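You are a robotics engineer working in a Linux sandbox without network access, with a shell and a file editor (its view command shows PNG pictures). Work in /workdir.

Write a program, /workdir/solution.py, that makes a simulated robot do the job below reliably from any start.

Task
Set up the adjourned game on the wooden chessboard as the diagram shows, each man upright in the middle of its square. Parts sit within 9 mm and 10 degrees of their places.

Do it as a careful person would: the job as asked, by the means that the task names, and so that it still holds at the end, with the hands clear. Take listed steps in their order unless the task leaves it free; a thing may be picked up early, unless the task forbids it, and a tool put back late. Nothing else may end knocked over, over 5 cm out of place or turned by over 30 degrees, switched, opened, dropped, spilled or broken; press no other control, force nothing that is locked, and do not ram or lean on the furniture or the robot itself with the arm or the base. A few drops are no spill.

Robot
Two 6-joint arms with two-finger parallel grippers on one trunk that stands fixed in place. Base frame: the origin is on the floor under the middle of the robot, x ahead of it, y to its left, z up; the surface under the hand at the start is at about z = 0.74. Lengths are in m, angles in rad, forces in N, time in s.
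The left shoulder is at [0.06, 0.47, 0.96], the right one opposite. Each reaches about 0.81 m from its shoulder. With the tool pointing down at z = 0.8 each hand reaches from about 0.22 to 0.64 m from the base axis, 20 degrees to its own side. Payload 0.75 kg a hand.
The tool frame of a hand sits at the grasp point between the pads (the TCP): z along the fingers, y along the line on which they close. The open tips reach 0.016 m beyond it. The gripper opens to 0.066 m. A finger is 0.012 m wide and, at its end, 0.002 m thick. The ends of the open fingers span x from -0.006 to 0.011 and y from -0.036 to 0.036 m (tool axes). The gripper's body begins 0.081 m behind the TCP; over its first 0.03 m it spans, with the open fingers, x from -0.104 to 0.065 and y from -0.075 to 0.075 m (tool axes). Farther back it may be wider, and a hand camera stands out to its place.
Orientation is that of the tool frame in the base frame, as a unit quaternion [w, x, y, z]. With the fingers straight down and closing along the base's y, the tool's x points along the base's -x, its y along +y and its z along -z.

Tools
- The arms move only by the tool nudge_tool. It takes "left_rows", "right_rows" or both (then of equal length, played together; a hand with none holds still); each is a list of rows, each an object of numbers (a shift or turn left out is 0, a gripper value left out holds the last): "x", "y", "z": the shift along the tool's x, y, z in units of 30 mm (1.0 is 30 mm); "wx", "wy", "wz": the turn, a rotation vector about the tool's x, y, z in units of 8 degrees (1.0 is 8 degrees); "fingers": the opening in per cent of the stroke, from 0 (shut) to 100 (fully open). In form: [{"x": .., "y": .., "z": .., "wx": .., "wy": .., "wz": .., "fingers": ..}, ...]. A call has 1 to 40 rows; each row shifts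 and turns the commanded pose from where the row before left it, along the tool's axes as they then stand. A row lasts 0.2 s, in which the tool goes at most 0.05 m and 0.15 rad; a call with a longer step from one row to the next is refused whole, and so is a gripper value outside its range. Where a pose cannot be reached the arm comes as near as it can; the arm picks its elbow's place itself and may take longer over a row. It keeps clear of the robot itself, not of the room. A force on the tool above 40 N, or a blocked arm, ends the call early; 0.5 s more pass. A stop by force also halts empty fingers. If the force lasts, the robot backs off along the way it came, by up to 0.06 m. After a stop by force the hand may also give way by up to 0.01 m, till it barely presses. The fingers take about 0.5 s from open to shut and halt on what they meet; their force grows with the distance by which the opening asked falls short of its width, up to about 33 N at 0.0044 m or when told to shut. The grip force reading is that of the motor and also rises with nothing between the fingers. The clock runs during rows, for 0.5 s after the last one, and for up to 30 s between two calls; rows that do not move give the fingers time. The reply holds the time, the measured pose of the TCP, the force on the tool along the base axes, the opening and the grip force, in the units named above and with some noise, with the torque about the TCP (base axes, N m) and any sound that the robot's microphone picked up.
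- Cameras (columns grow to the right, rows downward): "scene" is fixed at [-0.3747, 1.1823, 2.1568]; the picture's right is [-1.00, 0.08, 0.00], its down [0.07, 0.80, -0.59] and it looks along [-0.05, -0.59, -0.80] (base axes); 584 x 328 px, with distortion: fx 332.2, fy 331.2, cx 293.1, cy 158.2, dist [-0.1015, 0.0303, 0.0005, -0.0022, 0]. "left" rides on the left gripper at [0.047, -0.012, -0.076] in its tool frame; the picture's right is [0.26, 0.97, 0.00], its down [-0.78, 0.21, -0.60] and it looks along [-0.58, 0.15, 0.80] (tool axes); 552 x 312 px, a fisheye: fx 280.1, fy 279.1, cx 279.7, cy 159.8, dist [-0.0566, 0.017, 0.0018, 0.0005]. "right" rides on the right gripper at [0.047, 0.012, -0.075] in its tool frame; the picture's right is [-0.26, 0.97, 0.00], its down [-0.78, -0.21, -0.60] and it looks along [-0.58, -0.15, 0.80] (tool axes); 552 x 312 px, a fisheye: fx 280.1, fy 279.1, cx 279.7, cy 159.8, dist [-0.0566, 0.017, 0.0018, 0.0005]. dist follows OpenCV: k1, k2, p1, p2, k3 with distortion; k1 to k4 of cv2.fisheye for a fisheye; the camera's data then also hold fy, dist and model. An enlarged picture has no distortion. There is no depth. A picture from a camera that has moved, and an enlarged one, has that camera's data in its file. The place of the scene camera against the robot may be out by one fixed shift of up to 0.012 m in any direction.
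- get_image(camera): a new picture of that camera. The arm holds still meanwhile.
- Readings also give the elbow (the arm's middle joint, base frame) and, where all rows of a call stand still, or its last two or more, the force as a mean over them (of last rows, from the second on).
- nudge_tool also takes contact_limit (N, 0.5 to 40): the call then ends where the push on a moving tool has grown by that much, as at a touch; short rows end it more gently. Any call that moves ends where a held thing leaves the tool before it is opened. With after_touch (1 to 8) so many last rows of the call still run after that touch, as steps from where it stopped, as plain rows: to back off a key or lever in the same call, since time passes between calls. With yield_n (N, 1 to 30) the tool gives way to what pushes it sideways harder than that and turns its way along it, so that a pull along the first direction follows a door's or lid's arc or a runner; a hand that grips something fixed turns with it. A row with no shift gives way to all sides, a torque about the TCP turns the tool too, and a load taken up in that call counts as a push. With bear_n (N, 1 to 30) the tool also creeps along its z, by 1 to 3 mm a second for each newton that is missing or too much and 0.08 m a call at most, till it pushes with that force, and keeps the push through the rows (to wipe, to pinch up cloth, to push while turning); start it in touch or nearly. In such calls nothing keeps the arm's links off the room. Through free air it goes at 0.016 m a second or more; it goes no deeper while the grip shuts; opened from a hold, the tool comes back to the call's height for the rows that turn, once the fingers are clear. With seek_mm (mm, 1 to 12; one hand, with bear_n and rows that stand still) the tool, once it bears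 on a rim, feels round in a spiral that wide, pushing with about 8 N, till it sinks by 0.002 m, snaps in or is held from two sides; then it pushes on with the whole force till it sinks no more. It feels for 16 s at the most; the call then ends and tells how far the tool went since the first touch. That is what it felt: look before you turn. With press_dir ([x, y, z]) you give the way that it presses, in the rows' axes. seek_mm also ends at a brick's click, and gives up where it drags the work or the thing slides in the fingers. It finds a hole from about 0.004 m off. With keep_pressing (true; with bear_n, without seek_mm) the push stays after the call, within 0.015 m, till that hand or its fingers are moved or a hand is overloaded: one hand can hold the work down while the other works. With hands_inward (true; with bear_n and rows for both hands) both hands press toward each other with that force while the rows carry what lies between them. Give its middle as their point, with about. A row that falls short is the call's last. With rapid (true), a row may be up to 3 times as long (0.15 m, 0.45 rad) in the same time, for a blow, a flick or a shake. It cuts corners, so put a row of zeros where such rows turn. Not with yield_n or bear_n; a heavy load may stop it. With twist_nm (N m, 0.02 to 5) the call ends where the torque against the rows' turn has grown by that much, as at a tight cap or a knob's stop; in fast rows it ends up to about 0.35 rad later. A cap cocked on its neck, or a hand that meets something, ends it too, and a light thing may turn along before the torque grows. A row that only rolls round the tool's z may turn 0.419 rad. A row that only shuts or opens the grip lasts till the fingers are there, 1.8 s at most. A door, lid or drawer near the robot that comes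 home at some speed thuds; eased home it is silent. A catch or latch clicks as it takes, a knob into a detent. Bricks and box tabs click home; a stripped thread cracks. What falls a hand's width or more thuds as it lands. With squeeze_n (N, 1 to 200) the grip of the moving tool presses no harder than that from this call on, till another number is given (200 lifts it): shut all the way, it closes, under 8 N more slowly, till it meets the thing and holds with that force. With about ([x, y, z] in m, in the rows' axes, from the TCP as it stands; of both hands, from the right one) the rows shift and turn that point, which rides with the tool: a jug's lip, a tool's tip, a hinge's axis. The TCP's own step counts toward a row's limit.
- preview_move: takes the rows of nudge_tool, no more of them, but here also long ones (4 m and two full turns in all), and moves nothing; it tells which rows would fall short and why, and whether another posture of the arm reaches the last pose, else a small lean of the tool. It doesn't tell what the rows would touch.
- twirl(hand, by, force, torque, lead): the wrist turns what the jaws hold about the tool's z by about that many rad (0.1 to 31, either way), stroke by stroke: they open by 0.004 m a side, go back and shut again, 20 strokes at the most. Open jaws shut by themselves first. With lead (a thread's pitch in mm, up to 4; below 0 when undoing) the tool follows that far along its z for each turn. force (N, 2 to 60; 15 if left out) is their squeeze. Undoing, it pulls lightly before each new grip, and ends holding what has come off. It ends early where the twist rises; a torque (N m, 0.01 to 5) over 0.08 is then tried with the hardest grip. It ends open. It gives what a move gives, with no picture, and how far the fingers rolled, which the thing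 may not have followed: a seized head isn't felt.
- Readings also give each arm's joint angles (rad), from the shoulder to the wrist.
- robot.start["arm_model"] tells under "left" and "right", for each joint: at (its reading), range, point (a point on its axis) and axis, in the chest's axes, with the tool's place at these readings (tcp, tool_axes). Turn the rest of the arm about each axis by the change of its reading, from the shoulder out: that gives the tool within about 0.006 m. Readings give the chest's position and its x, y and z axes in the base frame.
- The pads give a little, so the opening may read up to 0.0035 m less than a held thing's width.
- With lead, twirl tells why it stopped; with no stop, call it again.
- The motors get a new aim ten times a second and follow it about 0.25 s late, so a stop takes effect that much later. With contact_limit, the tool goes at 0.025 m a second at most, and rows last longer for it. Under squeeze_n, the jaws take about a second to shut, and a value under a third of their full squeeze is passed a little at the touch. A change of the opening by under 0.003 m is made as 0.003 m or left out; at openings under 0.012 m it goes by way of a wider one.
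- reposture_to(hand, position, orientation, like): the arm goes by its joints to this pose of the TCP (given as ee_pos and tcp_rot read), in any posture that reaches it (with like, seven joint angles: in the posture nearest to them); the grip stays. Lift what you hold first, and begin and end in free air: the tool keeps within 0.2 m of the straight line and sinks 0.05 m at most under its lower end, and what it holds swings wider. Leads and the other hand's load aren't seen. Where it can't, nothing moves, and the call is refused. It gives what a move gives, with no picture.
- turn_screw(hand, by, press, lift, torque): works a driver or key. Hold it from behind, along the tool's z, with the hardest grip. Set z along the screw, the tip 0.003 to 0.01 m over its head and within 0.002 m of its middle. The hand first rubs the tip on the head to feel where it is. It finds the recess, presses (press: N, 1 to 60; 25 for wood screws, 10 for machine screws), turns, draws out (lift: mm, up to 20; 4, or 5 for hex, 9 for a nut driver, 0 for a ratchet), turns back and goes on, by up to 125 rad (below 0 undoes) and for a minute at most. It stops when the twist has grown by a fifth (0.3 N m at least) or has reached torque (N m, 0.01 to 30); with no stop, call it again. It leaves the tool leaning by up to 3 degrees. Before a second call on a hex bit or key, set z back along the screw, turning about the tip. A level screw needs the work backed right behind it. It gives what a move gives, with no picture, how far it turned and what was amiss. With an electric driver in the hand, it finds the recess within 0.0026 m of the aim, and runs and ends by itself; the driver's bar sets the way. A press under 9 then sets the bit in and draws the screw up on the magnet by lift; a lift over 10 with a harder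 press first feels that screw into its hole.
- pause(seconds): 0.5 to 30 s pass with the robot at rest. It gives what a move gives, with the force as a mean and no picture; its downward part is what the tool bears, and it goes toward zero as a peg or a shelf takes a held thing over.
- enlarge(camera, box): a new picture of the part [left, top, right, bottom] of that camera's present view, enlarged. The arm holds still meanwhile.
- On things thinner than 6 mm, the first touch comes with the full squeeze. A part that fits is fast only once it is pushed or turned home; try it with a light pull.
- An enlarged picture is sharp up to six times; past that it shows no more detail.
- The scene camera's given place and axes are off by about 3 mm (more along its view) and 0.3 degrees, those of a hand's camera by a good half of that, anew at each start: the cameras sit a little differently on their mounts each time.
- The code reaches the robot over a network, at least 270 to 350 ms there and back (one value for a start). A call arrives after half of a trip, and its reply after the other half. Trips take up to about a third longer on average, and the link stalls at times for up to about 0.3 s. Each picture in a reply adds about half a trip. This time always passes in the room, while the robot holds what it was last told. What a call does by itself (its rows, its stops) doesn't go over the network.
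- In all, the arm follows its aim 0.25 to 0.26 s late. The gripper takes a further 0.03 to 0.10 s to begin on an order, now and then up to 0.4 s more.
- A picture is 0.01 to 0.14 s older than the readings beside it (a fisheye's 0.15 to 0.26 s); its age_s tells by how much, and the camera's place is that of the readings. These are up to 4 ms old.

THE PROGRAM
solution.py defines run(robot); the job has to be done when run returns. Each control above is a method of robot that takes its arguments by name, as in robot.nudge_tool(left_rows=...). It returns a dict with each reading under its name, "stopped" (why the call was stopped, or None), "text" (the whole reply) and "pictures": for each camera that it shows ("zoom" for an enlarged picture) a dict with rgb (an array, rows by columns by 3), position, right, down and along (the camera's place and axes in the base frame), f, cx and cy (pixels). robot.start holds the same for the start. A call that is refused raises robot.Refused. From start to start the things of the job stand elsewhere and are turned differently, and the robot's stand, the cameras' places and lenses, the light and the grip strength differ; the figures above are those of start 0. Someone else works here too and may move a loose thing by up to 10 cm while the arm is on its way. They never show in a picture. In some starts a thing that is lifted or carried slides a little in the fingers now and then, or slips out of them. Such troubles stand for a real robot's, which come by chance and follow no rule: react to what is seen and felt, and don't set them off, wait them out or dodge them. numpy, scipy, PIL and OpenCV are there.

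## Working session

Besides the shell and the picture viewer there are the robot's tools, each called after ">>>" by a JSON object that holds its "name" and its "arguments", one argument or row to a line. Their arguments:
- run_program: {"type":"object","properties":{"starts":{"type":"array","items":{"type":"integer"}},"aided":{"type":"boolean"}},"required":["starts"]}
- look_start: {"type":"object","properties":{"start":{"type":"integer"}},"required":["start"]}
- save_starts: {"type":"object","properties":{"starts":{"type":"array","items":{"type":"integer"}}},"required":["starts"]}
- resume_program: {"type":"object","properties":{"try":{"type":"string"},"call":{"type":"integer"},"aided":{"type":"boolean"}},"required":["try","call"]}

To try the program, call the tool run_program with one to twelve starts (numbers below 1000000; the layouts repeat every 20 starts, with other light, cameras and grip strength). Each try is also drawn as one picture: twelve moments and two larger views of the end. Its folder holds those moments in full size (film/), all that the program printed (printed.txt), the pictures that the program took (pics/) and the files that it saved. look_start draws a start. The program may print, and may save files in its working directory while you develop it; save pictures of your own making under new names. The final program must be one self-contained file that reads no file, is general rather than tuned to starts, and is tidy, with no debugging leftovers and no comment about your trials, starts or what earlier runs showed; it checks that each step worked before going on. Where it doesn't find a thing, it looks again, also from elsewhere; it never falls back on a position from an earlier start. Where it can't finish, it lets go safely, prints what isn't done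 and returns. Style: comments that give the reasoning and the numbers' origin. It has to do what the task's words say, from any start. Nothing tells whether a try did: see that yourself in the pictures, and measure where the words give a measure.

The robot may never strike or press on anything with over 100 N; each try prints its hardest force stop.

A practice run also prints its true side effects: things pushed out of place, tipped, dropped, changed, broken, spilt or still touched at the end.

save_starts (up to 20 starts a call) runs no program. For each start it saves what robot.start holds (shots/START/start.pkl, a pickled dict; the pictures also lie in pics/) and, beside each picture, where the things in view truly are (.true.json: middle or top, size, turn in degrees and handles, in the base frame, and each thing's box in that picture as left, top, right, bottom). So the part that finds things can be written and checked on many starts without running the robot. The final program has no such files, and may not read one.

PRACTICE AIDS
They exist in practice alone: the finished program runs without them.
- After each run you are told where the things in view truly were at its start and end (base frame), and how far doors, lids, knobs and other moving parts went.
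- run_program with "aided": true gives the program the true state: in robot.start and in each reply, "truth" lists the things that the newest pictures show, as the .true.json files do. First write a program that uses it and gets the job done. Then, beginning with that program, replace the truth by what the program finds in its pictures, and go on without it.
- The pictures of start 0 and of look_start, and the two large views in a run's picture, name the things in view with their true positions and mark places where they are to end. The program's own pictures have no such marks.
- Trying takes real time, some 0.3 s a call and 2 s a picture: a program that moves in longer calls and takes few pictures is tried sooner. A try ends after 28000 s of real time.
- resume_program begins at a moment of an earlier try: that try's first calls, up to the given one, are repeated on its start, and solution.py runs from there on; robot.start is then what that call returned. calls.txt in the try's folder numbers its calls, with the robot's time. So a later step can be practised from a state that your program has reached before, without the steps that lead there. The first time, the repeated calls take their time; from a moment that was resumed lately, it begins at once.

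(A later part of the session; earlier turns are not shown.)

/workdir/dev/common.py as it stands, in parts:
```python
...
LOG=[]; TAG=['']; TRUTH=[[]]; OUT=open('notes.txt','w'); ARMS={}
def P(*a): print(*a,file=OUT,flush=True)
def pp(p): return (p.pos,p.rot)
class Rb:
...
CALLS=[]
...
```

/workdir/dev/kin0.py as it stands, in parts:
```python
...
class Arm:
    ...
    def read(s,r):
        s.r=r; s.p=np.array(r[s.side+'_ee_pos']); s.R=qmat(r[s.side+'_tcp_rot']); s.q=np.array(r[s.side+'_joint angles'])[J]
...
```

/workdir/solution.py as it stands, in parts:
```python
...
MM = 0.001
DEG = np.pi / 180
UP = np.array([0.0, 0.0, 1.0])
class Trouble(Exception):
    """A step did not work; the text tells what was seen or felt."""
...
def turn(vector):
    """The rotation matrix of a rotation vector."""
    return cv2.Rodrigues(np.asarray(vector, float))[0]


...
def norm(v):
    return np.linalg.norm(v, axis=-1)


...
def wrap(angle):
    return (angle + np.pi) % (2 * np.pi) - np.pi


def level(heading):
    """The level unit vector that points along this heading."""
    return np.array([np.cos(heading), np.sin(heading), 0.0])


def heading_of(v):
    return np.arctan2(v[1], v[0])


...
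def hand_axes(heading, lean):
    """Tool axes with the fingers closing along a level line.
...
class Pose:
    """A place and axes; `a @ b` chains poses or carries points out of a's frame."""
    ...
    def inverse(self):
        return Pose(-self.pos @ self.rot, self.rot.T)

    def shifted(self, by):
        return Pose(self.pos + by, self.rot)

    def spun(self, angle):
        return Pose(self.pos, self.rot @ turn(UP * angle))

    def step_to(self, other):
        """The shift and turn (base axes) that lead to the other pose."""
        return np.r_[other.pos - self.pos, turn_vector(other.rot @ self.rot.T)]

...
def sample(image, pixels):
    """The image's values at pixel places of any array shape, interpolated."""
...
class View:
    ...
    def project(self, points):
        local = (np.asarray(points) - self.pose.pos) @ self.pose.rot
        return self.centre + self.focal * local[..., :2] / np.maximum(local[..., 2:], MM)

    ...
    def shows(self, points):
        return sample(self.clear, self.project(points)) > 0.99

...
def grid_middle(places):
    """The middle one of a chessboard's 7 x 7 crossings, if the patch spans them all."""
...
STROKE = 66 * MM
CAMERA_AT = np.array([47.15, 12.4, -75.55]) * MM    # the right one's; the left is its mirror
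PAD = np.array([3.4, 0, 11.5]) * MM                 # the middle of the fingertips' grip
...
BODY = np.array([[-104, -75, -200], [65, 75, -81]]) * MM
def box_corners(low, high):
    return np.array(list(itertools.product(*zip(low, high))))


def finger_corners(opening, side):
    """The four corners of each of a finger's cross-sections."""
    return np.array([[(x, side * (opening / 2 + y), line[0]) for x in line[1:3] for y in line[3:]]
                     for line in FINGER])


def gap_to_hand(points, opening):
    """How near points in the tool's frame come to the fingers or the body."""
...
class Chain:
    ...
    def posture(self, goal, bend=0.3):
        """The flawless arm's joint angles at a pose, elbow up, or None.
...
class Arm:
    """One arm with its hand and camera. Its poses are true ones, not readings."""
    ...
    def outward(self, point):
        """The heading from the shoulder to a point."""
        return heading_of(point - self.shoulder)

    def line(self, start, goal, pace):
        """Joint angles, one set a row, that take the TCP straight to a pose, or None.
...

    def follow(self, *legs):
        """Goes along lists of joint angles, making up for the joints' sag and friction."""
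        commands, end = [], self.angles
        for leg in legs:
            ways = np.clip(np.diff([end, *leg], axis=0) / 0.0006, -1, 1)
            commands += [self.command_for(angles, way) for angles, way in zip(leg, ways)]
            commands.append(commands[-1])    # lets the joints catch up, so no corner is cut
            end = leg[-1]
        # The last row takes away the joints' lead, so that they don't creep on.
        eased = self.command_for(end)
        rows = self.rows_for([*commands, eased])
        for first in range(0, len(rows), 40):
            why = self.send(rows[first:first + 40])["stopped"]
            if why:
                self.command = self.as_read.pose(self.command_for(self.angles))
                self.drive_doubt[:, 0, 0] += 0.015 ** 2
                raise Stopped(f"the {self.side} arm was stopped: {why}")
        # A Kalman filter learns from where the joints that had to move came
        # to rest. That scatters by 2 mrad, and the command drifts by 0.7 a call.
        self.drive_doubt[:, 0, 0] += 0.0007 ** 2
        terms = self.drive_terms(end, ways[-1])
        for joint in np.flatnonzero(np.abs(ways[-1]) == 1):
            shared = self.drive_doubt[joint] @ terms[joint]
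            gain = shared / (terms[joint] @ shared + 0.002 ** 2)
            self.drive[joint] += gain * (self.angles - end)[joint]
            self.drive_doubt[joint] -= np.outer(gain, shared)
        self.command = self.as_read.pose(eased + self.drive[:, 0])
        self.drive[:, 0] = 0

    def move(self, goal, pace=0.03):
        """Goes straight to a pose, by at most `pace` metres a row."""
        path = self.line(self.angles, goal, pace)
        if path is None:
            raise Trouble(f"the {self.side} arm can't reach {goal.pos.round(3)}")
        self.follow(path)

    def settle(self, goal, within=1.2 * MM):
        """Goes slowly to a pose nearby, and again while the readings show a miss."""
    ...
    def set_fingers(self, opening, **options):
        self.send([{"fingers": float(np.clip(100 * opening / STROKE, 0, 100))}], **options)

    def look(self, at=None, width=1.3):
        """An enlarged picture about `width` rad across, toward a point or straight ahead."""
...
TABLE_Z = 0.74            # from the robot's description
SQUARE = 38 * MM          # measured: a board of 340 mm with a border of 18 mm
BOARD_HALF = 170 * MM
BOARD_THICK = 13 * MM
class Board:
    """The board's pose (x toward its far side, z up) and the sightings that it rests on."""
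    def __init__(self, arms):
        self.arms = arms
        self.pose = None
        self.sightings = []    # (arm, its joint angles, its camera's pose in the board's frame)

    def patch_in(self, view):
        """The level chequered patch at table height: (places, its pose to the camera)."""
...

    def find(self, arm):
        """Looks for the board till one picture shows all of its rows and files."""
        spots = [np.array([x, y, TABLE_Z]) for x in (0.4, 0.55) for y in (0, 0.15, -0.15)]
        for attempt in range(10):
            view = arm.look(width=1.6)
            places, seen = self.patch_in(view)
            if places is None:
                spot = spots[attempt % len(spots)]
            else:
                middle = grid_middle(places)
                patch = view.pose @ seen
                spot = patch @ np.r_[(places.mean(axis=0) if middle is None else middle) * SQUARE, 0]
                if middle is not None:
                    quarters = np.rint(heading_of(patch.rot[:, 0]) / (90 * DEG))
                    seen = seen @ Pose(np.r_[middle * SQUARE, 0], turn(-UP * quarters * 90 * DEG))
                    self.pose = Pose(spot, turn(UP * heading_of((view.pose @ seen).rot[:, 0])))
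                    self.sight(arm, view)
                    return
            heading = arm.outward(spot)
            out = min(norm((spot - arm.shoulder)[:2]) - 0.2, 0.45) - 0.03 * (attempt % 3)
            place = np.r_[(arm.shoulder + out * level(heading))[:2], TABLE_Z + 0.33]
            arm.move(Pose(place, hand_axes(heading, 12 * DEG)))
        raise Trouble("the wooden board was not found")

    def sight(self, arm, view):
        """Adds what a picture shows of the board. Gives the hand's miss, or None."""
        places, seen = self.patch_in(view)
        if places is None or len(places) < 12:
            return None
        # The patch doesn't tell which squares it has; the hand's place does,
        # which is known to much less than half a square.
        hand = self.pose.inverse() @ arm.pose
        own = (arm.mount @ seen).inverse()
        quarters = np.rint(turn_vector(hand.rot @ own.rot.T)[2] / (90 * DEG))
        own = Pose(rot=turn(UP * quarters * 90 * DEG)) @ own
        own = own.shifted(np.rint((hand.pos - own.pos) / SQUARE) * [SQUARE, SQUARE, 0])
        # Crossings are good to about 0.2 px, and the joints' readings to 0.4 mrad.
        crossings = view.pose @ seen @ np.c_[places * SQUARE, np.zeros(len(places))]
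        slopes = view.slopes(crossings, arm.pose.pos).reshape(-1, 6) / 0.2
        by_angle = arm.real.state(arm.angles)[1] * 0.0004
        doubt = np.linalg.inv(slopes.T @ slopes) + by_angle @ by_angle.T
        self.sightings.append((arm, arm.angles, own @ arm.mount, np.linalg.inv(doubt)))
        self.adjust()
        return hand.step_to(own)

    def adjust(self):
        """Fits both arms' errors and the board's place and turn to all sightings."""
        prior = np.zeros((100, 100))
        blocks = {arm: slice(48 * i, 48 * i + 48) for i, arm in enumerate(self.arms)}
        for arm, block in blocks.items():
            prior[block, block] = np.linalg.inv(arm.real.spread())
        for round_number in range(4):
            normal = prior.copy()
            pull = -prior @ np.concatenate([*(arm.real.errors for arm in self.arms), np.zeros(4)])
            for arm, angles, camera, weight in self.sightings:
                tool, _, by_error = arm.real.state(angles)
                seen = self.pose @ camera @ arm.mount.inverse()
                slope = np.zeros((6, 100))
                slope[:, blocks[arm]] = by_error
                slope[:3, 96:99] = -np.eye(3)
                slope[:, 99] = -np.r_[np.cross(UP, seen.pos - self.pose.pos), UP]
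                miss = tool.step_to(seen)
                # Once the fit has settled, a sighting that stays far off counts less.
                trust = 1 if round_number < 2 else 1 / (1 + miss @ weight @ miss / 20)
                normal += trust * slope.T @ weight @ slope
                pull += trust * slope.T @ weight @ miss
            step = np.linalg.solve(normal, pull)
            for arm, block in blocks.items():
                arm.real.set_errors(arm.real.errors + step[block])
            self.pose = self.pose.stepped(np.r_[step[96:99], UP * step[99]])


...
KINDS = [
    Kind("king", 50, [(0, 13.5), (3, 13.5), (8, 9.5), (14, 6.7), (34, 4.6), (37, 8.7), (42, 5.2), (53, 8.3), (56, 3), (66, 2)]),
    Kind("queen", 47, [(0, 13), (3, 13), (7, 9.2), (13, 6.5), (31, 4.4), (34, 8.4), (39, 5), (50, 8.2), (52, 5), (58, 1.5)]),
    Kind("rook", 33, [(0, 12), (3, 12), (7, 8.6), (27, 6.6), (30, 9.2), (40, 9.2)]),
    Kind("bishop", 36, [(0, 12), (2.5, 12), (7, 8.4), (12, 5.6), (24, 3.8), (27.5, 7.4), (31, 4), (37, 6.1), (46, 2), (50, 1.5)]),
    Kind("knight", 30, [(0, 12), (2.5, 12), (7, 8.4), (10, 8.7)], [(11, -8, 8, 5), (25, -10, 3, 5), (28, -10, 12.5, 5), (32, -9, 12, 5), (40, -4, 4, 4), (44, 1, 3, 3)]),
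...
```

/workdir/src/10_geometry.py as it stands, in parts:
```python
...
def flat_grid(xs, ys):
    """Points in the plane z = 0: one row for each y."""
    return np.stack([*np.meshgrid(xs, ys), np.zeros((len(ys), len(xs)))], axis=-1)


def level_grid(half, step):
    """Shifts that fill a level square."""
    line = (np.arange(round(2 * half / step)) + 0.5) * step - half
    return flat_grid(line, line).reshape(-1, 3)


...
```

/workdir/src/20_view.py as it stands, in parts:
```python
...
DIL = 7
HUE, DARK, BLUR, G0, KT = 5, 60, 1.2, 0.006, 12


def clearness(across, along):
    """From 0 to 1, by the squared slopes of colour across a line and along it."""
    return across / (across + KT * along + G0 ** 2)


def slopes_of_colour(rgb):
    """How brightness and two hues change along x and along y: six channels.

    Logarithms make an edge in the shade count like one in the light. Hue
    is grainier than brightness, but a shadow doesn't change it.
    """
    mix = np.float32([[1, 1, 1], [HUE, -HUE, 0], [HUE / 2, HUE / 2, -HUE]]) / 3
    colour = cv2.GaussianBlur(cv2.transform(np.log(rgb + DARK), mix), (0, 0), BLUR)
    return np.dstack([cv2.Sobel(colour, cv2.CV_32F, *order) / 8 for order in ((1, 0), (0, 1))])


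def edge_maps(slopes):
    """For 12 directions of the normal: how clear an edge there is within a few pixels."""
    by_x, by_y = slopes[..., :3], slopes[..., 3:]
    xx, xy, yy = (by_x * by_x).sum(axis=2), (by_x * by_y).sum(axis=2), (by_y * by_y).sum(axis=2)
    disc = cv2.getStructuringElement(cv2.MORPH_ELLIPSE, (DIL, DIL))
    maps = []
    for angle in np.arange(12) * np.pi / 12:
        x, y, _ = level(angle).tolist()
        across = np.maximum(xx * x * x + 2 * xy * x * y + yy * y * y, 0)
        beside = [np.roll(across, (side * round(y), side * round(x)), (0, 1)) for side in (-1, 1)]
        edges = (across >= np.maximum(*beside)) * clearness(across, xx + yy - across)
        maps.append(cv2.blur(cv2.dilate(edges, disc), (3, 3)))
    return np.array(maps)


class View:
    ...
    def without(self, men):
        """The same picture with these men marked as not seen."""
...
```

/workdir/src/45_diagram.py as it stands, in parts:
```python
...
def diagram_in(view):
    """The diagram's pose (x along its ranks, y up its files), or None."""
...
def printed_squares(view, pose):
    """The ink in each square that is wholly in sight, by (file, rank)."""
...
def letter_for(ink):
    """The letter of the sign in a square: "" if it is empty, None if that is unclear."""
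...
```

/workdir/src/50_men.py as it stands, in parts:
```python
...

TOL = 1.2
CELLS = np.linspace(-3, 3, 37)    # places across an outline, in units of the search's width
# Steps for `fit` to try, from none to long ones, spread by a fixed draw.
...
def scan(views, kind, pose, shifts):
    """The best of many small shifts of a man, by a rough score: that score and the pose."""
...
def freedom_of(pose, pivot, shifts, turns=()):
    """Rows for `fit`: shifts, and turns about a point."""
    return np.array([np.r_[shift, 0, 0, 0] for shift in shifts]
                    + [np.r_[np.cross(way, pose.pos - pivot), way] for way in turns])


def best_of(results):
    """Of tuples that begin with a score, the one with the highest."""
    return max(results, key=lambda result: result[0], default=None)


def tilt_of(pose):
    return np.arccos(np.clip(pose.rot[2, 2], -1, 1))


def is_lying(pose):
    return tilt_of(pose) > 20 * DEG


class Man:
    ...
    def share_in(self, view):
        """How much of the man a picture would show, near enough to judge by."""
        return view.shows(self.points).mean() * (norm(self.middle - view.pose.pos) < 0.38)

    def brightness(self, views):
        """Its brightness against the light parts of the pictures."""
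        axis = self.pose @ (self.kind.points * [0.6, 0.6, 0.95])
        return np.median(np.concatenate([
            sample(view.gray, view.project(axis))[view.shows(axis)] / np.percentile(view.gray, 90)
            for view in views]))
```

```bash
cd /workdir && python3 - <<'E'
import re
def sub(f,a,b):
    s=open(f).read(); assert s.count(a)==1,(f,a,s.count(a)); open(f,'w').write(s.replace(a,b))
open('dev/ed.py','w').write('''def sub(f,a,b):
    import glob
    f=glob.glob('/workdir/src/'+f+'*')[0] if '/' not in f else f
    s=open(f).read(); assert s.count(a)==1,(f,a,s.count(a)); open(f,'w').write(s.replace(a,b))
def cut(f,a,z,b):
    import glob
    f=glob.glob('/workdir/src/'+f+'*')[0] if '/' not in f else f
    s=open(f).read(); assert s.count(a)==1,(f,a,s.count(a)); i=s.index(a); j=s.index(z,i+1) if z else len(s); open(f,'w').write(s[:i]+b+s[j:])
''')
exec(open('dev/ed.py').read())
sub('20','''DIL = 7
HUE, DARK, BLUR, G0, KT = 5, 60, 1.2, 0.006, 12


def clearness(across, along):
    """From 0 to 1, by the squared slopes of colour across a line and along it."""
    return across / (across + KT * along + G0 ** 2)
''','''def clearness(across, along):
    """From 0 to 1, by the squared slopes of colour across a line and along it.

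    It is a half for an edge 16 degrees askew, or as faint as a picture's grain.
    """
    return across / (across + 12 * along + 0.006 ** 2)
''')
sub('20','[[1, 1, 1], [HUE, -HUE, 0], [HUE / 2, HUE / 2, -HUE]]','[[1, 1, 1], [5, -5, 0], [2.5, 2.5, -5]]')
sub('20','rgb + DARK), mix), (0, 0), BLUR)','rgb + 60), mix), (0, 0), 1.2)')
sub('20','(DIL, DIL)','(7, 7)')
sub('50','TOL = 1.2\n','')
sub('50','TOL))','1.2))')
cut('50','    def brightness(self, views):',None,'''    def looks_white(self, views):
        """Boxwood is bright and yellow: by this measure over 155, and the black men under 125."""
        inside = self.pose @ (self.kind.points * [0.6, 0.6, 0.95])
        red, _, blue = 1 + np.median(np.concatenate([
            sample(view.rgb, view.project(inside))[view.shows(inside)] for view in views]), axis=0)
        return red + 200 * np.log(red / blue) > 140

    def refit(self, views, doubt=2 * MM):
        """Its score in the pictures and its pose there. One picture alone doesn't tell its height."""
        shifts = np.diag([doubt, doubt, 2 * MM])[:3 if len(views) > 1 else 2]
        turns = [UP * 15 * DEG] if is_lying(self.pose) or not self.kind.is_round else []
        if is_lying(self.pose) and len(views) > 1:    # one end may lie on a rim
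            turns.append(np.cross(UP, self.pose.rot[:, 2]) * 8 * DEG)
        return fit(views, self.kind, self.pose, freedom_of(self.pose, self.middle, shifts, turns), doubt)


''')
sub('30','def follow(self, *legs):','def follow(self, *legs, may_touch=False):')
sub('30','np.flatnonzero(np.abs(ways[-1]) == 1):','np.flatnonzero((np.abs(ways[-1]) == 1) & (not may_touch)):')
sub('30','def move(self, goal, pace=0.03):','def move(self, goal, pace=0.03, may_touch=False):')
sub('30','self.follow(path)','self.follow(path, may_touch=may_touch)')
cut('40','    def find(self, arm):','    def sight(','''    def pose_in(self, view):
        """A spot on the board, and its pose if the picture spans all its ranks and files."""
        places, seen = self.patch_in(view)
        if places is None:
            return None, None
        patch, middle = view.pose @ seen, grid_middle(places)
        if middle is None:
            return patch @ np.r_[places.mean(axis=0) * SQUARE, 0], None
        ahead = level(0) if self.pose is None else self.pose.rot[:, 0]
        far = max([*patch.rot.T[:2], *-patch.rot.T[:2]], key=ahead.dot)
        spot = patch @ np.r_[middle * SQUARE, 0]
        return spot, Pose(spot, turn(UP * heading_of(far)))

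    def middle_of(self, square):
        file, rank = square
        return self.pose @ (np.array([rank - 3.5, 3.5 - file, 0]) * SQUARE)

''')
sub('40','''        self.sightings = []    # (arm, its joint angles, its camera's pose in the board's frame)
''','''        self.is_fixed = False    # once it is, sightings only refine the arms' errors
        self.sightings = []      # (arm, joint angles, the camera's pose in the board's frame, weight)
''')
sub('40','''        prior = np.zeros((100, 100))
''','''        prior = np.eye(100) * 1e12 * self.is_fixed
''')
E
cat > src/55_table.py <<'E'
# ---------------------------------------------------------------------------
# What stands on the table
# ---------------------------------------------------------------------------

FELT_DEPTH = 8 * MM     # measured: a tray's floor lies this far below the board's top
# The front edge of the platform that the arms stand on, measured in pictures.
PLATFORM = flat_grid(np.arange(0.105, 0.17, 0.02), np.arange(-0.6, 0.6, 0.01)).reshape(-1, 3) + UP * 0.83
SEARCH_RADIUS = 0.16    # takes in a whole tray
# In its true place a man's outline scores 0.5 to 0.9; on bare squares, rims
# and shadows it stays under 0.35.
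SEEN = 0.42


class Table:
    """The men that have been seen, and what else the hands must keep off."""

    def __init__(self, board):
        self.board = board
        self.men = []
        self.fixtures = PLATFORM

    @property
    def top(self):
        return TABLE_Z + BOARD_THICK if self.board.pose is None else self.board.pose.pos[2]

    def others(self, man):
        return [other for other in self.men if other is not man]

    def gap(self, hand, opening, man=None):
        """How near a hand at this pose comes to anything but the man that it deals with."""
        near = [other.points for other in self.others(man) if norm(other.middle - hand.pos) < 0.25]
        return min(gap_to_hand(hand.inverse() @ np.concatenate([self.fixtures, *near]), opening),
                   (hand @ box_corners(*BODY))[:, 2].min() - self.top)

    def room_at(self, spot, man):
        """How far a spot is from the other men, seen from above."""
        return min((norm((other.points - spot)[:, :2]).min() for other in self.others(man)), default=1)

    def floors_round(self, spot):
        """Places 40 mm apart where a man may rest: on the board, else in a tray or on the table."""
        shifts = level_grid(SEARCH_RADIUS, 40 * MM)
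        for place in np.r_[spot[:2], self.top] + shifts[norm(shifts) < SEARCH_RADIUS]:
            beyond = np.abs(self.board.pose.inverse() @ place).max() - BOARD_HALF
            if beyond < 20 * MM:
                yield place
            if beyond > -20 * MM:
                yield from (place - UP * FELT_DEPTH, place - UP * BOARD_THICK)

    def guesses(self, views, spot, stances):
        """Men whose outlines roughly fit the pictures; `stances` lists the poses to try by letter."""
        views = [view.without(self.men) for view in views]
        shifts, found = level_grid(20 * MM, 2 * MM), []
        for place in self.floors_round(spot):
            showing = [view for view in views if view.shows(place + 1.5 * shifts[::7]).any()]
            for letter, poses in stances.items() if len(showing) > 1 else ():
                score, pose = best_of(scan(showing, KINDS[letter], pose.shifted(place), shifts)
                                      for pose in poses)
                found.append((score, Man(letter, pose)))
        # The rough score of a man in its true place is 0.6 or more.
        return [man for score, man in sorted(found, key=lambda guess: -guess[0])[:100] if score > 0.48]

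    def admit(self, views, guesses, known=()):
        """Takes in the best fitting man again and again; the edges that he explains are used up."""
        queue = [(np.inf, None, man) for man in [*known, *guesses]]
        rest = [view.without(self.men) for view in views]
        while queue:
            queue.sort(key=lambda entry: entry[0])
            _, judged_at, man = queue.pop()
            if judged_at == len(self.men):
                if man not in known and not man.looks_white(rest):
                    man.letter = man.letter.lower()
                self.men.append(man)
                rest = [view.without([man]) for view in rest]
            elif sum(man.share_in(view) for view in rest) > 1.2:
                score, man.pose = man.refit(rest)
                man.score = score
                score += 0.06 * (man in known)    # enough to win a tie, not to keep a mistake
                if score > SEEN:
                    queue.append((score, len(self.men), man))

    def take_stock(self, views, spot, letters):
        """Brings the list of men up to date round a spot. The letters are those of all the men."""
        known = [man for man in self.men if norm((man.middle - spot)[:2]) < SEARCH_RADIUS
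                 and sum(man.share_in(view) for view in views) > 2]
        self.men = [man for man in self.men if man not in known]
        standing = {letter: kind.standing for letter, kind in KINDS.items()}
        self.admit(views, self.guesses(views, spot, standing), known)
        lying = {letter.upper(): KINDS[letter.upper()].lying for letter in self.missing(letters)}
        self.admit(views, self.guesses(views, spot, lying))

    def missing(self, letters):
        return collections.Counter(letters) - collections.Counter(man.letter for man in self.men)


E
cat > src/60_plan.py <<'E'
# ---------------------------------------------------------------------------
# Planning: which arm holds a man how
# ---------------------------------------------------------------------------

CLEAR_HEIGHT = 78 * MM               # over the board: a king's height and 12 mm
BACKED = Pose(-UP * 60 * MM)         # from here the camera sees a whole man beyond the fingertips
SPINS = np.arange(24) * 15 * DEG
LEANS = np.array([-50, -40, -30, -15, 0, 10, 20, 30, 40, 45, 50, 55, 60]) * DEG
RELAY_EFFORT = 3                     # setting down on the way is as bad as leaning by 37 degrees

# `grip` is the hand's pose in the man's frame, `goal` the man's pose at the end.
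Carry = collections.namedtuple("Carry", "effort man arm grip goal")


def grip_on(kind, spin, slant):
    rot = hand_axes(spin, slant)
    return Pose(kind.grip - rot @ PAD, rot)


def width_in(kind, grip):
    """How wide the man is between the fingertips."""
    points = grip.inverse() @ kind.sections[np.abs(kind.sections[:, 0, 2] - kind.grip[2]) < 4 * MM]
    return np.ptp(points[..., 1])


def opening_for(kind, grip):
    return width_in(kind, grip) + 16 * MM    # 8 mm a side, for a hand that is good to 2 mm


def easiest(plans):
    return min(filter(None, plans), key=lambda plan: plan.effort, default=None)


class Planner:
    """Plans for one man, as things stand."""

    def __init__(self, arms, table, man):
        self.arms, self.table, self.man, self.kind = arms, table, man, man.kind

    def effort(self, arm, hand, opening):
        """How awkward it is to grip or let go at this pose; infinite if it can't be done."""
        backed, lifted = hand @ BACKED, hand.shifted(UP * (CLEAR_HEIGHT + BOARD_THICK))
        twist = wrap(heading_of(hand.rot[:, 1]) - 90 * DEG - arm.outward(hand.pos))
        if abs(twist) > 140 * DEG or any(arm.as_read.posture(pose) is None for pose in (lifted, hand, backed)):
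            return np.inf
        gap = min(self.table.gap(pose, opening, self.man) for pose in (hand, backed))
        if gap < 3 * MM:
            return np.inf
        stretched = any(arm.as_read.posture(pose, bend=0.5) is None for pose in (lifted, hand))
        lean = np.pi - tilt_of(hand)
        return (lean / (30 * DEG)) ** 2 + (twist / (120 * DEG)) ** 2 + (8 * MM / gap) ** 2 + stretched

    def pickings(self, arm, pose):
        """The ways to grip the man at this pose: (effort, spin, slant)."""
        for spin, lean in itertools.product(SPINS, LEANS):
            axes = pose.spun(spin).rot
            # A knight's flat head is best held by its cheeks, else by nose and mane.
            skew = 0 if self.kind.is_round else abs(wrap(4 * spin)) / 4
            if abs(axes[2, 1]) < 0.15 and skew < 20 * DEG:
                slant = lean - np.arctan2(axes[2, 0], axes[2, 2])
                grip = grip_on(self.kind, spin, slant)
                effort = self.effort(arm, pose @ grip, opening_for(self.kind, grip))
                if not self.kind.is_round:
                    effort += skew * 2 + 2 * np.sin(spin) ** 2
                if effort < np.inf:
                    yield effort, spin, slant

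    def settings(self, arm, spot):
        """The ways to stand the man on a spot: (effort, heading, lean)."""
        opening = opening_for(self.kind, grip_on(self.kind, 90 * DEG, 0))
        ways = [(self.effort(arm, grip_on(self.kind, heading, lean).shifted(spot), opening), heading, lean)
                for heading, lean in itertools.product(SPINS, LEANS)]
        return [way for way in ways if way[0] < np.inf]

    def joined(self, arm, pickings, settings, spot, facing):
        """The easiest pair of a picking and a setting. A knight had best face the given way."""
        if not pickings or not settings:
            return None
        first, spin, slant = np.array(pickings).T[..., None]
        second, heading, lean = np.array(settings).T
        # A man let go within 12 degrees of upright rights himself: the king topples at about 30.
        tilt = np.abs(slant - lean)
        efforts = np.where(tilt < (12 if is_lying(self.man.pose) else 1) * DEG, first + second + tilt * 10, np.inf)
        if not self.kind.is_round:
            efforts = efforts + 0.2 * np.abs(wrap(heading - spin - facing))
        i, j = np.unravel_index(efforts.argmin(), efforts.shape)
        grip = grip_on(self.kind, spin[i, 0], slant[i, 0])
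        goal = Pose(spot, hand_axes(heading[j], lean[j]) @ grip.rot.T)
        return Carry(efforts[i, j], self.man, arm, grip, goal) if efforts[i, j] < np.inf else None

    def free_spots(self):
        """Places on the board with room round them."""
        spots = self.table.board.pose @ level_grid(4 * SQUARE, 2 * SQUARE)
        return [spot for spot in spots if self.table.room_at(spot, self.man) > 35 * MM]

    def plan(self, target, facing):
        """The first carry on the easiest way to a target, or None."""
        pickings = {arm: list(self.pickings(arm, self.man.pose)) for arm in self.arms}
        settings = {arm: self.settings(arm, target) for arm in self.arms}
        if self.table.room_at(target, self.man) < self.kind.radius + 3 * MM or not any(settings.values()):
            return None
        best = easiest(self.joined(arm, pickings[arm], settings[arm], target, facing) for arm in self.arms)
        # Set down on the way, a man can go to the other hand, or be gripped at another slant.
        last = min(self.arms, key=lambda arm: min(settings[arm], default=(np.inf,)))
        least = RELAY_EFFORT + min(settings[last])[0]
        for spot in self.free_spots() if best is None or best.effort > least else ():
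            for arm in filter(pickings.get, self.arms):
                first = self.joined(arm, pickings[arm], self.settings(arm, spot), spot, last.outward(spot))
                if first and (best is None or first.effort + least < best.effort):
                    there = Pose(spot).spun(heading_of(first.goal.rot[:, 0]))
                    second = self.joined(last, list(self.pickings(last, there)), settings[last], target, facing)
                    if second:
                        best = easiest([best, first._replace(effort=first.effort + RELAY_EFFORT + second.effort)])
        return best


E
cat > src/70_job.py <<'E'
# ---------------------------------------------------------------------------
# The job
# ---------------------------------------------------------------------------

NO_LOAD = np.zeros((0, 3))


def name_of(square):
    return "abcdefgh"[square[0]] + str(square[1] + 1)


def aimed_at(spot, heading, lean, distance):
    """The hand's pose from which its camera sees a spot just over the fingertips."""
    rot = hand_axes(heading, lean)
    sight = CAMERA_AT * [1, 0, 1] + distance * turn([0, -24 * DEG, 0]) @ UP
    return Pose(spot - rot @ sight, rot)


class Job:
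    def __init__(self, robot):
        left, right = self.arms = Arm(robot, "left"), Arm(robot, "right")
        left.other, right.other = right, left
        self.board = Board(self.arms)
        self.table = Table(self.board)
        self.position = {}     # the diagram's letters by (file, rank)
        self.to_search = []    # spots where missing men are yet to be looked for

    # -- Getting about ------------------------------------------------------

    def nearest_arm(self, spot):
        return min(self.arms, key=lambda arm: norm(arm.shoulder - spot))

    def too_low_by(self, hand, load):
        corners = np.r_[box_corners(*BODY), finger_corners(STROKE, 1)[-1], finger_corners(STROKE, -1)[-1], load]
        return max(self.table.top + CLEAR_HEIGHT - (hand @ corners)[:, 2].min(), 0)

    def raised(self, hand, load=NO_LOAD):
        return hand.shifted(UP * self.too_low_by(hand, load))

    def route(self, arm, goal, load=NO_LOAD):
        """Legs that go up, across above all men (wherever they may be by now) and down, or None."""
        start, end = self.raised(arm.pose, load), self.raised(goal, load)
        heading = arm.outward((start.pos + end.pos) / 2)
        drawn_in = Pose(arm.shoulder + 0.38 * level(heading), hand_axes(heading, 0))
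        for way in ([end], [drawn_in, end]):
            legs, at = [], arm.angles
            for pose in [start] * (self.too_low_by(arm.pose, load) > 3 * MM) + way + [goal] * (self.too_low_by(goal, load) > 0):
                leg = arm.line(at, pose, 0.035 if pose in way else 0.02)
                if leg is None or pose in way and any(
                        self.too_low_by(hand, load) > 6 * MM or self.table.gap(hand, arm.opening) < 5 * MM
                        for hand in map(arm.real.pose, leg)):
                    break
                legs.append(leg)
                at = leg[-1]
            else:
                return legs
        return None

    def travel(self, arm, goal, load=NO_LOAD):
        legs = self.route(arm, goal, load)
        if legs is None:
            raise Trouble(f"the {arm.side} arm has no clear way to {goal.pos.round(3)}")
        arm.follow(*legs)

    def park(self, arm):
        """Takes a hand up in front of its shoulder, out of the other's way."""
        rest = Pose(arm.shoulder * [1, 1.05, 1] + [0.27, 0, 0.06], hand_axes(0, 0))
        if norm(arm.pose.pos - rest.pos) > 0.04:
            self.travel(arm, rest)

    def visit(self, arm, poses):
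        """Takes the open hand to each of these poses that it can reach."""
        self.park(arm.other)
        if arm.opening < STROKE - 3 * MM:
            self.travel(arm, self.raised(arm.pose))
            arm.set_fingers(STROKE)
        for pose in poses:
            if arm.as_read.posture(pose) is not None and self.table.gap(pose, STROKE) > 20 * MM:
                legs = self.route(arm, pose)
                if legs:
                    arm.follow(*legs)
                    yield pose

    # -- Looking ------------------------------------------------------------

    def find_board(self, arm):
        """Looks till one picture shows all the board's ranks and files: its pose and that picture."""
        spots = [np.array([x, y, TABLE_Z]) for x in (0.4, 0.55) for y in (0, 0.15, -0.15)]
        for attempt in range(12):
            view = arm.look(width=1.6)
            spot, pose = self.board.pose_in(view)
            if pose:
                return pose, view
            spot = spots[attempt % len(spots)] if spot is None else spot
            heading = arm.outward(spot)
            out = min(norm((spot - arm.shoulder)[:2]) - 0.2, 0.45) - 0.03 * (attempt % 3)
            place = np.r_[(arm.shoulder + out * level(heading))[:2], TABLE_Z + 0.33]
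            next(self.visit(arm, [Pose(place, hand_axes(heading, 12 * DEG))]), None)
        raise Trouble("the wooden board was not found")

    def calibrate(self, arm):
        """Sights the board from poses that differ in every joint, which tells the arm's errors."""
        middle, heading = self.board.pose.pos, arm.outward(self.board.pose.pos)
        out = norm((middle - arm.shoulder)[:2])
        poses = [Pose(middle + turn(UP * heading) @ [-max(back, out - 0.54), side, up],
                      hand_axes(heading + twist * DEG, lean * DEG))
                 for back, side, up, twist, lean in [
                     (0.16, 0, 0.22, 0, 0), (0.07, 0.14, 0.2, -80, -8), (0.1, 0.1, 0.14, -45, 0),
                     (0.2, 0.12, 0.12, -35, 15), (0.22, 0, 0.12, 0, 30), (0.2, -0.12, 0.2, 40, 5),
                     (0.08, -0.14, 0.12, 75, 0), (0.02, 0, 0.15, 0, -25), (0.1, 0, 0.11, 0, 8)]]
        views = [arm.look() for _ in self.visit(arm, poses)]
        return views

    def read_diagram(self):
        """Reads the position off the sheet, till two pictures agree on every square."""
        arm, middle = self.arms[0], self.board.pose.pos
        votes = {square: collections.Counter() for square in itertools.product(range(8), repeat=2)}
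        sheet, unread = None, list(votes)
        for side, swung in [(0.1, 0), (0.04, 0), (0.16, 0), (0.1, -25), (0.1, 25), (0.02, -15), (0.2, 15), (0.1, -50), (0.1, 50), (0, 0)]:
            place = np.r_[min(middle[0] - 0.04, 0.42), max(middle[1], -0.03) + side, middle[2] + 0.26]
            if sheet is None:    # a diagram is stood up behind the board, facing the player
                spot = place + 0.35 * level(swung * DEG) - UP * 0.13
            else:
                spot = sheet @ np.r_[(np.mean(unread, axis=0) - 3.5) * PRINTED_SQUARE, 0]
            for _ in self.visit(arm, [Pose(place, hand_axes(heading_of(spot - place), 35 * DEG))]):
                view = arm.look(spot, width=0.8)
                seen = diagram_in(view)
                if seen:
                    sheet = seen
                    for square, ink in printed_squares(view, sheet).items():
                        votes[square].update({letter_for(ink)} - {None})
            unread = [square for square, count in votes.items()
                      if 2 * max(count.values(), default=0) - count.total() < 2]
            if not unread:
                paper = flat_grid(*np.linspace(*SHEET, 25).T).reshape(-1, 3) * PRINTED_SQUARE
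                self.table.fixtures = np.r_[PLATFORM, sheet @ paper]
                letters = {square: max(count, key=count.get) for square, count in votes.items()}
                return {square: letter for square, letter in letters.items() if letter}
        raise Trouble("the diagram could not be read")

    def survey(self, spot, fallen=True):
        """Looks at a spot from up to four sides and takes stock of the men round it."""
        views = []
        for arm in sorted(self.arms, key=lambda arm: norm(arm.shoulder - spot)):
            for twist in (-75, -25, 25, 75) if len(views) < 3 else ():
                heading = arm.outward(spot) + twist * DEG
                poses = (aimed_at(spot, heading - less * twist * DEG, lean * DEG, distance)
                         for less in (0, 0.4) for lean, distance in [(12, 0.25), (25, 0.29), (0, 0.26)])
                if next(self.visit(arm, poses), None):
                    views.append(arm.look(width=1.3))
        self.table.take_stock(views, spot, self.position.values() if fallen else ())

    def locate(self, arm, man, doubt):
        """Checks in a new picture that a man is about where he should be, and notes just where."""
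        view = arm.look(man.middle, width=0.9).without(self.table.others(man))
        score, pose = man.refit([view], doubt)
        if score < SEEN - 0.06:
            raise Trouble(f"the {man} is not seen at {man.pose.pos.round(3)}")
        man.pose = pose

    def see_in_hand(self, arm, man, held):
        """The man's pose in the tool's frame as a new picture shows it: he may have slid."""
        view = arm.look(arm.pose @ held @ man.kind.middle, width=0.9)
        pose, (x, y, z) = arm.pose @ held, arm.pose.rot.T
        freedom = freedom_of(pose, arm.pose @ PAD, [2 * MM * x, MM * y, 2 * MM * z],
                             [2 * DEG * x, 6 * DEG * y] + [10 * DEG * pose.rot[:, 2]] * (not man.kind.is_round))
        score, pose = fit([view], man.kind, pose, freedom, reach=3 * MM)
        return arm.pose.inverse() @ pose if score > SEEN - 0.06 else held

    # -- Handling -----------------------------------------------------------

    def pick_up(self, arm, man, grip):
        self.park(arm.other)
        self.travel(arm, man.pose @ grip @ BACKED)
        arm.set_fingers(opening_for(man.kind, grip))
        self.locate(arm, man, doubt=4 * MM)
        arm.settle(man.pose @ grip)
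        self.locate(arm, man, doubt=2 * MM)
        arm.settle(man.pose @ grip, within=1.8 * MM)
        arm.set_fingers(0, squeeze_n=15)
        # The pads give, so the opening reads up to 3.5 mm less than the man's width.
        if not -4.5 * MM < arm.opening - width_in(man.kind, grip) < 2.5 * MM:
            raise Trouble(f"the fingers shut to {arm.opening / MM:.0f} mm, which doesn't fit the {man}")
        self.table.men.remove(man)
        return arm.pose.inverse() @ man.pose

    def set_down(self, arm, man, held, goal):
        def resting(rot):
            lowest = (man.kind.points @ rot.T)[:, 2].min()
            return Pose(goal.pos - UP * lowest, rot) @ held.inverse()

        load = held @ man.kind.points
        self.travel(arm, self.raised(resting(goal.rot), load), load)
        held = self.see_in_hand(arm, man, held)
        arm.move(resting(goal.rot).shifted(UP * 12 * MM), pace=0.015)
        held = self.see_in_hand(arm, man, held)
        arm.settle(resting(goal.rot).shifted(UP * 6 * MM), within=1.5 * MM)
        arm.move(resting(goal.rot), pace=0.004, may_touch=True)
        man.pose = Pose(goal.pos).spun(heading_of(goal.rot[:, 0]))
        self.table.men.append(man)
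        self.let_go(arm)
        self.locate(arm, man, doubt=4 * MM)

    def let_go(self, arm):
        arm.set_fingers(arm.opening + 17 * MM)
        arm.move(arm.pose @ BACKED, pace=0.015)

    def carry(self, plan):
        arm, man = plan.arm, plan.man
        try:
            self.set_down(arm, man, self.pick_up(arm, man, plan.grip), plan.goal)
        except Trouble as trouble:
            print(f"{trouble}; looking again")
            spot = man.middle if man in self.table.men else arm.pose.pos
            if self.too_low_by(arm.pose, NO_LOAD) > 15 * MM:
                self.let_go(arm)
            self.search_from(spot)

    # -- The whole ----------------------------------------------------------

    def search_from(self, spot):
        """Takes stock round a spot, and ever farther from it while a man is missing."""
        spots = self.board.pose @ flat_grid([-0.17, 0, 0.17], np.arange(-2, 3) * 0.2).reshape(-1, 3)
        for spot in [np.r_[spot[:2], self.table.top], *sorted(spots, key=lambda other: norm(other - spot))]:
            self.survey(spot)
            if not self.table.missing(self.position.values()):
                return

    def man_on(self, square):
        """The right man if he stands within half of the 9 mm allowed, else None."""
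        return next((man for man in self.table.men
                     if man.letter == self.position[square] and not is_lying(man.pose)
                     and norm((man.pose.pos - self.board.middle_of(square))[:2]) < 4.5 * MM), None)

    def next_carry(self):
        """Far squares come first: to reach them the hand leans low over the nearer ones."""
        def urgency(square):
            spot = self.board.middle_of(square)
            return max(norm((spot - self.nearest_arm(spot).shoulder)[:2]), 0.57), self.position[square]

        placed = {square: self.man_on(square) for square in self.position}
        for square in sorted((square for square in placed if not placed[square]), key=urgency, reverse=True):
            letter, target = self.position[square], self.board.middle_of(square)
            facing = heading_of(self.board.pose.rot[:, 0]) + np.pi * letter.islower()
            men = [man for man in self.table.men if man.letter == letter and man not in placed.values()]
            plan = easiest(Planner(self.arms, self.table, man).plan(target, facing) for man in men)
            if plan:
                return plan
        return None

    def do(self):
        self.park(self.arms[1])
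        self.board.pose, view = self.find_board(self.arms[0])
        self.board.sight(self.arms[0], view)
        self.calibrate(self.arms[0])
        self.position = self.read_diagram()
        self.calibrate(self.arms[1])
        self.board.is_fixed = True
        for side in (-1, 1):
            self.survey(self.board.pose.pos + [0.02, side * 0.29, 0], fallen=False)
        if self.table.missing(self.position.values()):
            self.search_from(self.board.pose.pos)
        for _ in range(60):
            plan = self.next_carry()
            if plan is None:
                break
            self.carry(plan)
        for spot in self.board.pose @ level_grid(4 * SQUARE, 4 * SQUARE):
            self.survey(spot)
        for arm in self.arms:
            self.park(arm)


def run(robot):
    Job(robot).do()
E
python3 - <<'E'
exec(open('/workdir/dev/ed.py').read())
sub('70','''        views = [arm.look() for _ in self.visit(arm, poses)]
        return views
''','''        sighted = sum(self.board.sight(arm, arm.look()) is not None for _ in self.visit(arm, poses))
        if sighted < 4:
            raise Trouble(f"the {arm.side} camera saw too little of the board")
''')
sub('70','''[start] * (self.too_low_by(arm.pose, load) > 3 * MM) + way + [goal] * (self.too_low_by(goal, load) > 0):''','''up + way + down:''')
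sub('70','''        heading = arm.outward((start.pos + end.pos) / 2)
''','''        up = [start] if start.pos[2] > arm.pose.pos[2] + 3 * MM else []
        down = [goal] if end.pos[2] > goal.pos[2] else []
        heading = arm.outward((start.pos + end.pos) / 2)
''')
E
cat > dev/x_trace.py <<'E'
JOB=[None]; STRUTH={}; CT=[0]
def W_():
    b=[t for t in JOB[0].arms[0].robot.start.get('truth',[]) if 'board' in t['name']]
    return JOB[0].board.pose@Pose(b[0]['centre'][:2]+[0.753],turn(UP*(b[0]['yaw']+90)*DEG)).inverse() if b else None
def tr(man,mid):
    W=W_(); T=[t for t in TRUTH[0] if t['name'].replace('wooden ','')==str(man)]
    if W is None or not T: return ''
    t=min(T,key=lambda t:norm(W@t['centre']-mid)); return f"| true-est {(W@t['centre']-mid)*1e3} tilt {t['tilt']} z {t['foot_top_z'][0]}"
def now(): return CALLS[-1]['t'] if CALLS else 0
def hook(cls,name,before=None,after=None):
    f=getattr(cls,name)
    def g(s,*a,**k):
        if before: before(s,*a,**k)
        t=time.process_time(); r=f(s,*a,**k); CT[0]=time.process_time()-t
        if after: after(s,r,*a,**k)
        return r
    setattr(cls,name,g)
def tag(t): TAG[0]=t
FIT=[None]; _fit=fit
def fit(views,kind,pose,*a,**k):
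    r=_fit(views,kind,pose,*a,**k); FIT[0]=(r[0],pose,r[1]); return r
def note(kind): LOG[-1].setdefault('fits',[]).append((kind.name,FIT[0][0],pp(FIT[0][1]),pp(FIT[0][2])))
hook(Arm,'view_of',after=lambda s,v,p:LOG[-1].update(pose=pp(v.pose),hand=pp(s.pose),t=now(),men=[(m.letter,pp(m.pose)) for m in JOB[0].table.men]))
hook(Job,'find_board',lambda s,*a:tag('find'))
hook(Job,'calibrate',lambda s,*a:tag('cal'),lambda s,r,A:P('cal',A.side,now(),len(s.board.sightings),s.board.pose.pos*1e3,'mount',A.real.mount_flaw.pos*1e3))
hook(Board,'sight',after=lambda s,m,A,v:P('   sight',len(LOG)-1,None if m is None else f'{m[:3]*1e3} {m[3:]/DEG}'))
hook(Job,'read_diagram',lambda s:tag('diagram'),lambda s,r:P('diagram',now(),sum(e['tag']=='diagram' for e in LOG),' '.join(sorted(l+name_of(q) for q,l in r.items()))))
def _sv(s,r,spot,*a,**k):
    P('survey',now(),'pic',len(LOG)-1,spot*1e3,'cpu %.0f'%CT[0],' '.join(f"{m.letter}{'_'*int(is_lying(m.pose))}:{m.__dict__.pop('score'):.2f}" for m in s.table.men if hasattr(m,'score')),'missing',''.join(s.table.missing(s.position.values()).elements()),'n',len(s.table.men))
    LOG[-1].update(spot=spot,after=[(m.letter,pp(m.pose)) for m in s.table.men])
hook(Job,'survey',lambda s,*a,**k:tag('survey%d'%len(LOG)),_sv)
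def _pl(s,p):
    if p: h=p.man.pose@p.grip; g=p.goal@p.grip.inverse(); P('PLAN',now(),p.man,'lying'*int(is_lying(p.man.pose)),p.arm.side,'effort %.1f'%p.effort,p.man.pose.pos*1e3,'to',(s.board.pose.inverse()@p.goal.pos)[:2]/SQUARE,'lean %.0f %.0f'%(180-tilt_of(h)/DEG,180-tilt_of(g)/DEG),'twist',*['%.0f'%(wrap(heading_of(x.rot[:,1])-np.pi/2-p.arm.outward(x.pos))/DEG) for x in(h,g)],'cpu %.0f'%CT[0])
hook(Job,'next_carry',after=_pl)
hook(Job,'pick_up',lambda s,A,m,g:tag('pick '+str(m)),lambda s,r,A,m,g:P('   shut %.1f of %.1f'%(A.opening*1e3,width_in(m.kind,g)*1e3),'head at',A.pose.inverse()@m.pose@m.kind.grip*1e3))
hook(Job,'set_down',lambda s,A,m,*a:tag('set '+str(m)))
_loc=Job.locate
def _l(s,A,m,*a,**k):
    try: return _loc(s,A,m,*a,**k)
    finally: note(m.kind); P('   locate',len(LOG)-1,'%.2f'%FIT[0][0],(FIT[0][2].pos-FIT[0][1].pos)[:2]*1e3,tr(m,m.middle))
Job.locate=_l
def _ih(s,r,A,m,h):
    note(m.kind); P('   inhand',len(LOG)-1,'%.2f'%FIT[0][0],'op %.1f'%(A.opening*1e3),'head',r@m.kind.grip*1e3,'turn',h.step_to(r)[3:]/DEG,'tilt %.0f'%(tilt_of(A.pose@r)/DEG),tr(m,A.pose@r@m.kind.middle))
hook(Job,'see_in_hand',after=_ih)
_print=print
def print(*a,**k):
    if 'file' not in k: _print('>>>',now(),*a,file=OUT,flush=True)
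    _print(*a,**k)
_init=Job.__init__
def _i(s,r): _init(s,r); JOB[0]=s; ARMS.update(left=s.arms[0],right=s.arms[1])
Job.__init__=_i
_run=run
def run(robot):
    t0=time.time()
    try: _run(Rb(robot))
    finally:
        J=JOB[0]
        for e in LOG: e['pic']=dict(e['pic'],rgb=cv2.imencode('.jpg',e['pic']['rgb'],[1,97,cv2.IMWRITE_JPEG_SAMPLING_FACTOR,cv2.IMWRITE_JPEG_SAMPLING_FACTOR_444])[1])
        pickle.dump(dict(start=robot.start,log=LOG,calls=CALLS,truth=robot.start.get('truth',[]),board=pp(J.board.pose),err={A.side:A.real.errors for A in J.arms}),open('log.pkl','wb'))
        P('END',now(),'real %.0f cpu %.0f'%(time.time()-t0,time.process_time()),len(LOG),'pics',len(CALLS),'calls')
E
cat > dev/build.sh <<'E'
#!/bin/sh
cd /workdir; if [ $# -gt 0 ]; then cat src/*.py dev/common.py "$@" > solution.py; else cat src/*.py > solution.py; fi; python3 -c "import solution"
E
chmod +x dev/build.sh; dev/build.sh dev/x_trace.py; df -h /workdir | tail -1; du -sh runs; python3 -m pyflakes solution.py
```

```text
/dev/vda        252G  3.3G   78G   4% /
873M	runs
python3.13: No module named pyflakes
```

>>> {"name": "run_program", "arguments": {
  "starts": [1,3],
  "aided": true
}}

```text
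start 1: the program ran to its end; ended at 1029 s after 491 calls; force stops 0; side effects: none; picture: runs/011_start1/film.png
truly, at the start (base frame, m): wooden chessboard middle [0.424, -0.007, 0.746], turned -88.0 degrees; white wooden king middle [0.364, 0.234, 0.778], turned -102.0 degrees; white wooden queen middle [0.407, 0.296, 0.774], turned 120.0 degrees; white wooden rook middle [0.352, 0.284, 0.765], turned -68.0 degrees; white wooden bishop middle [0.469, 0.298, 0.77], turned -137.0 degrees; white wooden knight middle [0.473, 0.247, 0.767], turned 44.0 degrees; white wooden pawn middle [0.419, 0.239, 0.762], turned 122.0 degrees; white wooden pawn middle [0.528, 0.252, 0.762], turned -133.0 degrees; white wooden pawn middle [0.519, 0.303, 0.762], turned -151.0 degrees; black wooden king middle [0.377, -0.304, 0.778], turned -179.0 degrees; black wooden queen middle [0.486, -0.309, 0.774], turned 12.0 degrees; black wooden rook middle [0.547, -0.259, 0.765], turned -130.0 degrees; black wooden bishop middle [0.436, -0.254, 0.77], turned -136.0 degrees; black wooden knight middle [0.486, -0.26, 0.767], turned 85.0 degrees; black wooden pawn middle [0.428, -0.311, 0.762], turned -93.0 degrees; black wooden pawn middle [0.539, -0.313, 0.762], turned -155.0 degrees
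truly, at the end (base frame, m): wooden chessboard middle [0.424, -0.007, 0.746], turned -88.0 degrees; white wooden king middle [0.295, -0.108, 0.786], turned -177.0 degrees; white wooden queen middle [0.405, 0.011, 0.782], turned 90.0 degrees; white wooden rook middle [0.291, -0.03, 0.773], turned -82.0 degrees; white wooden bishop middle [0.364, 0.085, 0.778], turned -152.0 degrees; white wooden knight middle [0.446, -0.102, 0.775], turned 12.0 degrees; white wooden pawn middle [0.373, -0.142, 0.77], turned 47.0 degrees; white wooden pawn middle [0.401, 0.123, 0.77], turned -149.0 degrees; white wooden pawn middle [0.333, -0.069, 0.77], turned 149.0 degrees; black wooden king middle [0.562, -0.098, 0.786], turned -104.0 degrees; black wooden queen middle [0.515, 0.055, 0.782], turned 43.0 degrees; black wooden rook middle [0.558, -0.059, 0.773], turned -114.0 degrees; black wooden bishop middle [0.516, 0.091, 0.778], turned -119.0 degrees; black wooden knight middle [0.519, 0.016, 0.775], turned 77.0 degrees; black wooden pawn middle [0.483, -0.102, 0.77], turned -78.0 degrees; black wooden pawn middle [0.521, -0.062, 0.77], turned -150.0 degrees

start 3: the program crashed; ended at 62 s after 38 calls; force stops 0; side effects: none; picture: runs/011_start3/film.png
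truly, at the start (base frame, m): wooden chessboard middle [0.35, -0.103, 0.746], turned -91.0 degrees; white wooden king middle [0.298, 0.152, 0.778], turned -113.0 degrees; white wooden queen middle [0.352, 0.205, 0.774], turned 109.0 degrees; white wooden rook middle [0.295, 0.204, 0.765], turned -79.0 degrees; white wooden bishop middle [0.413, 0.194, 0.77], turned -148.0 degrees; white wooden knight middle [0.406, 0.144, 0.767], turned 33.0 degrees; white wooden pawn middle [0.352, 0.146, 0.762], turned 111.0 degrees; white wooden pawn middle [0.462, 0.138, 0.762], turned -144.0 degrees; white wooden pawn middle [0.463, 0.19, 0.762], turned -162.0 degrees; black wooden king middle [0.333, -0.443, 0.778], turned -178.0 degrees; black wooden queen middle [0.442, -0.447, 0.774], turned 13.0 degrees; black wooden rook middle [0.502, -0.395, 0.765], turned -129.0 degrees; black wooden bishop middle [0.392, -0.392, 0.77], turned -135.0 degrees; black wooden knight middle [0.441, -0.397, 0.767], turned 86.0 degrees; black wooden pawn middle [0.385, -0.449, 0.762], turned -92.0 degrees; black wooden pawn middle [0.496, -0.449, 0.762], turned -154.0 degrees
truly, at the end (base frame, m): wooden chessboard middle [0.35, -0.103, 0.746], turned -91.0 degrees; white wooden king middle [0.298, 0.152, 0.778], turned -113.0 degrees; white wooden queen middle [0.352, 0.205, 0.774], turned 109.0 degrees; white wooden rook middle [0.295, 0.204, 0.765], turned -79.0 degrees; white wooden knight middle [0.406, 0.144, 0.767], turned 33.0 degrees; white wooden pawn middle [0.352, 0.146, 0.762], turned 111.0 degrees; white wooden pawn middle [0.462, 0.138, 0.762], turned -144.0 degrees; black wooden king middle [0.333, -0.443, 0.778], turned -178.0 degrees; black wooden queen middle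 [0.442, -0.447, 0.774], turned 13.0 degrees; black wooden rook middle [0.502, -0.395, 0.765], turned -129.0 degrees; black wooden bishop middle [0.392, -0.392, 0.77], turned -135.0 degrees; black wooden knight middle [0.441, -0.397, 0.767], turned 86.0 degrees; black wooden pawn middle [0.385, -0.449, 0.762], turned -92.0 degrees; black wooden pawn middle [0.496, -0.449, 0.762], turned -154.0 degrees; black wooden pawn middle [0.33, -0.394, 0.762], turned 167.0 degrees; black chessmen tray middle [0.416, -0.421, 0.747], turned -92.0 degrees
Traceback (most recent call last):
  File "solution.py", line 1601, in run
    try: _run(Rb(robot))
         ~~~~^^^^^^^^^^^
  File "solution.py", line 1520, in run
    Job(robot).do()
    ~~~~~~~~~~~~~^^
  File "solution.py", line 1501, in do
    self.position = self.read_diagram()
                    ~~~~~~~~~~~~~~~~~^^
  File "solution.py", line 1560, in g
    t=time.process_time(); r=f(s,*a,**k); CT[0]=time.process_time()-t
                             ~^^^^^^^^^^
  File "solution.py", line 1384, in read_diagram
    raise Trouble("the diagram could not be read")
<run_path>.Trouble: the diagram could not be read
```

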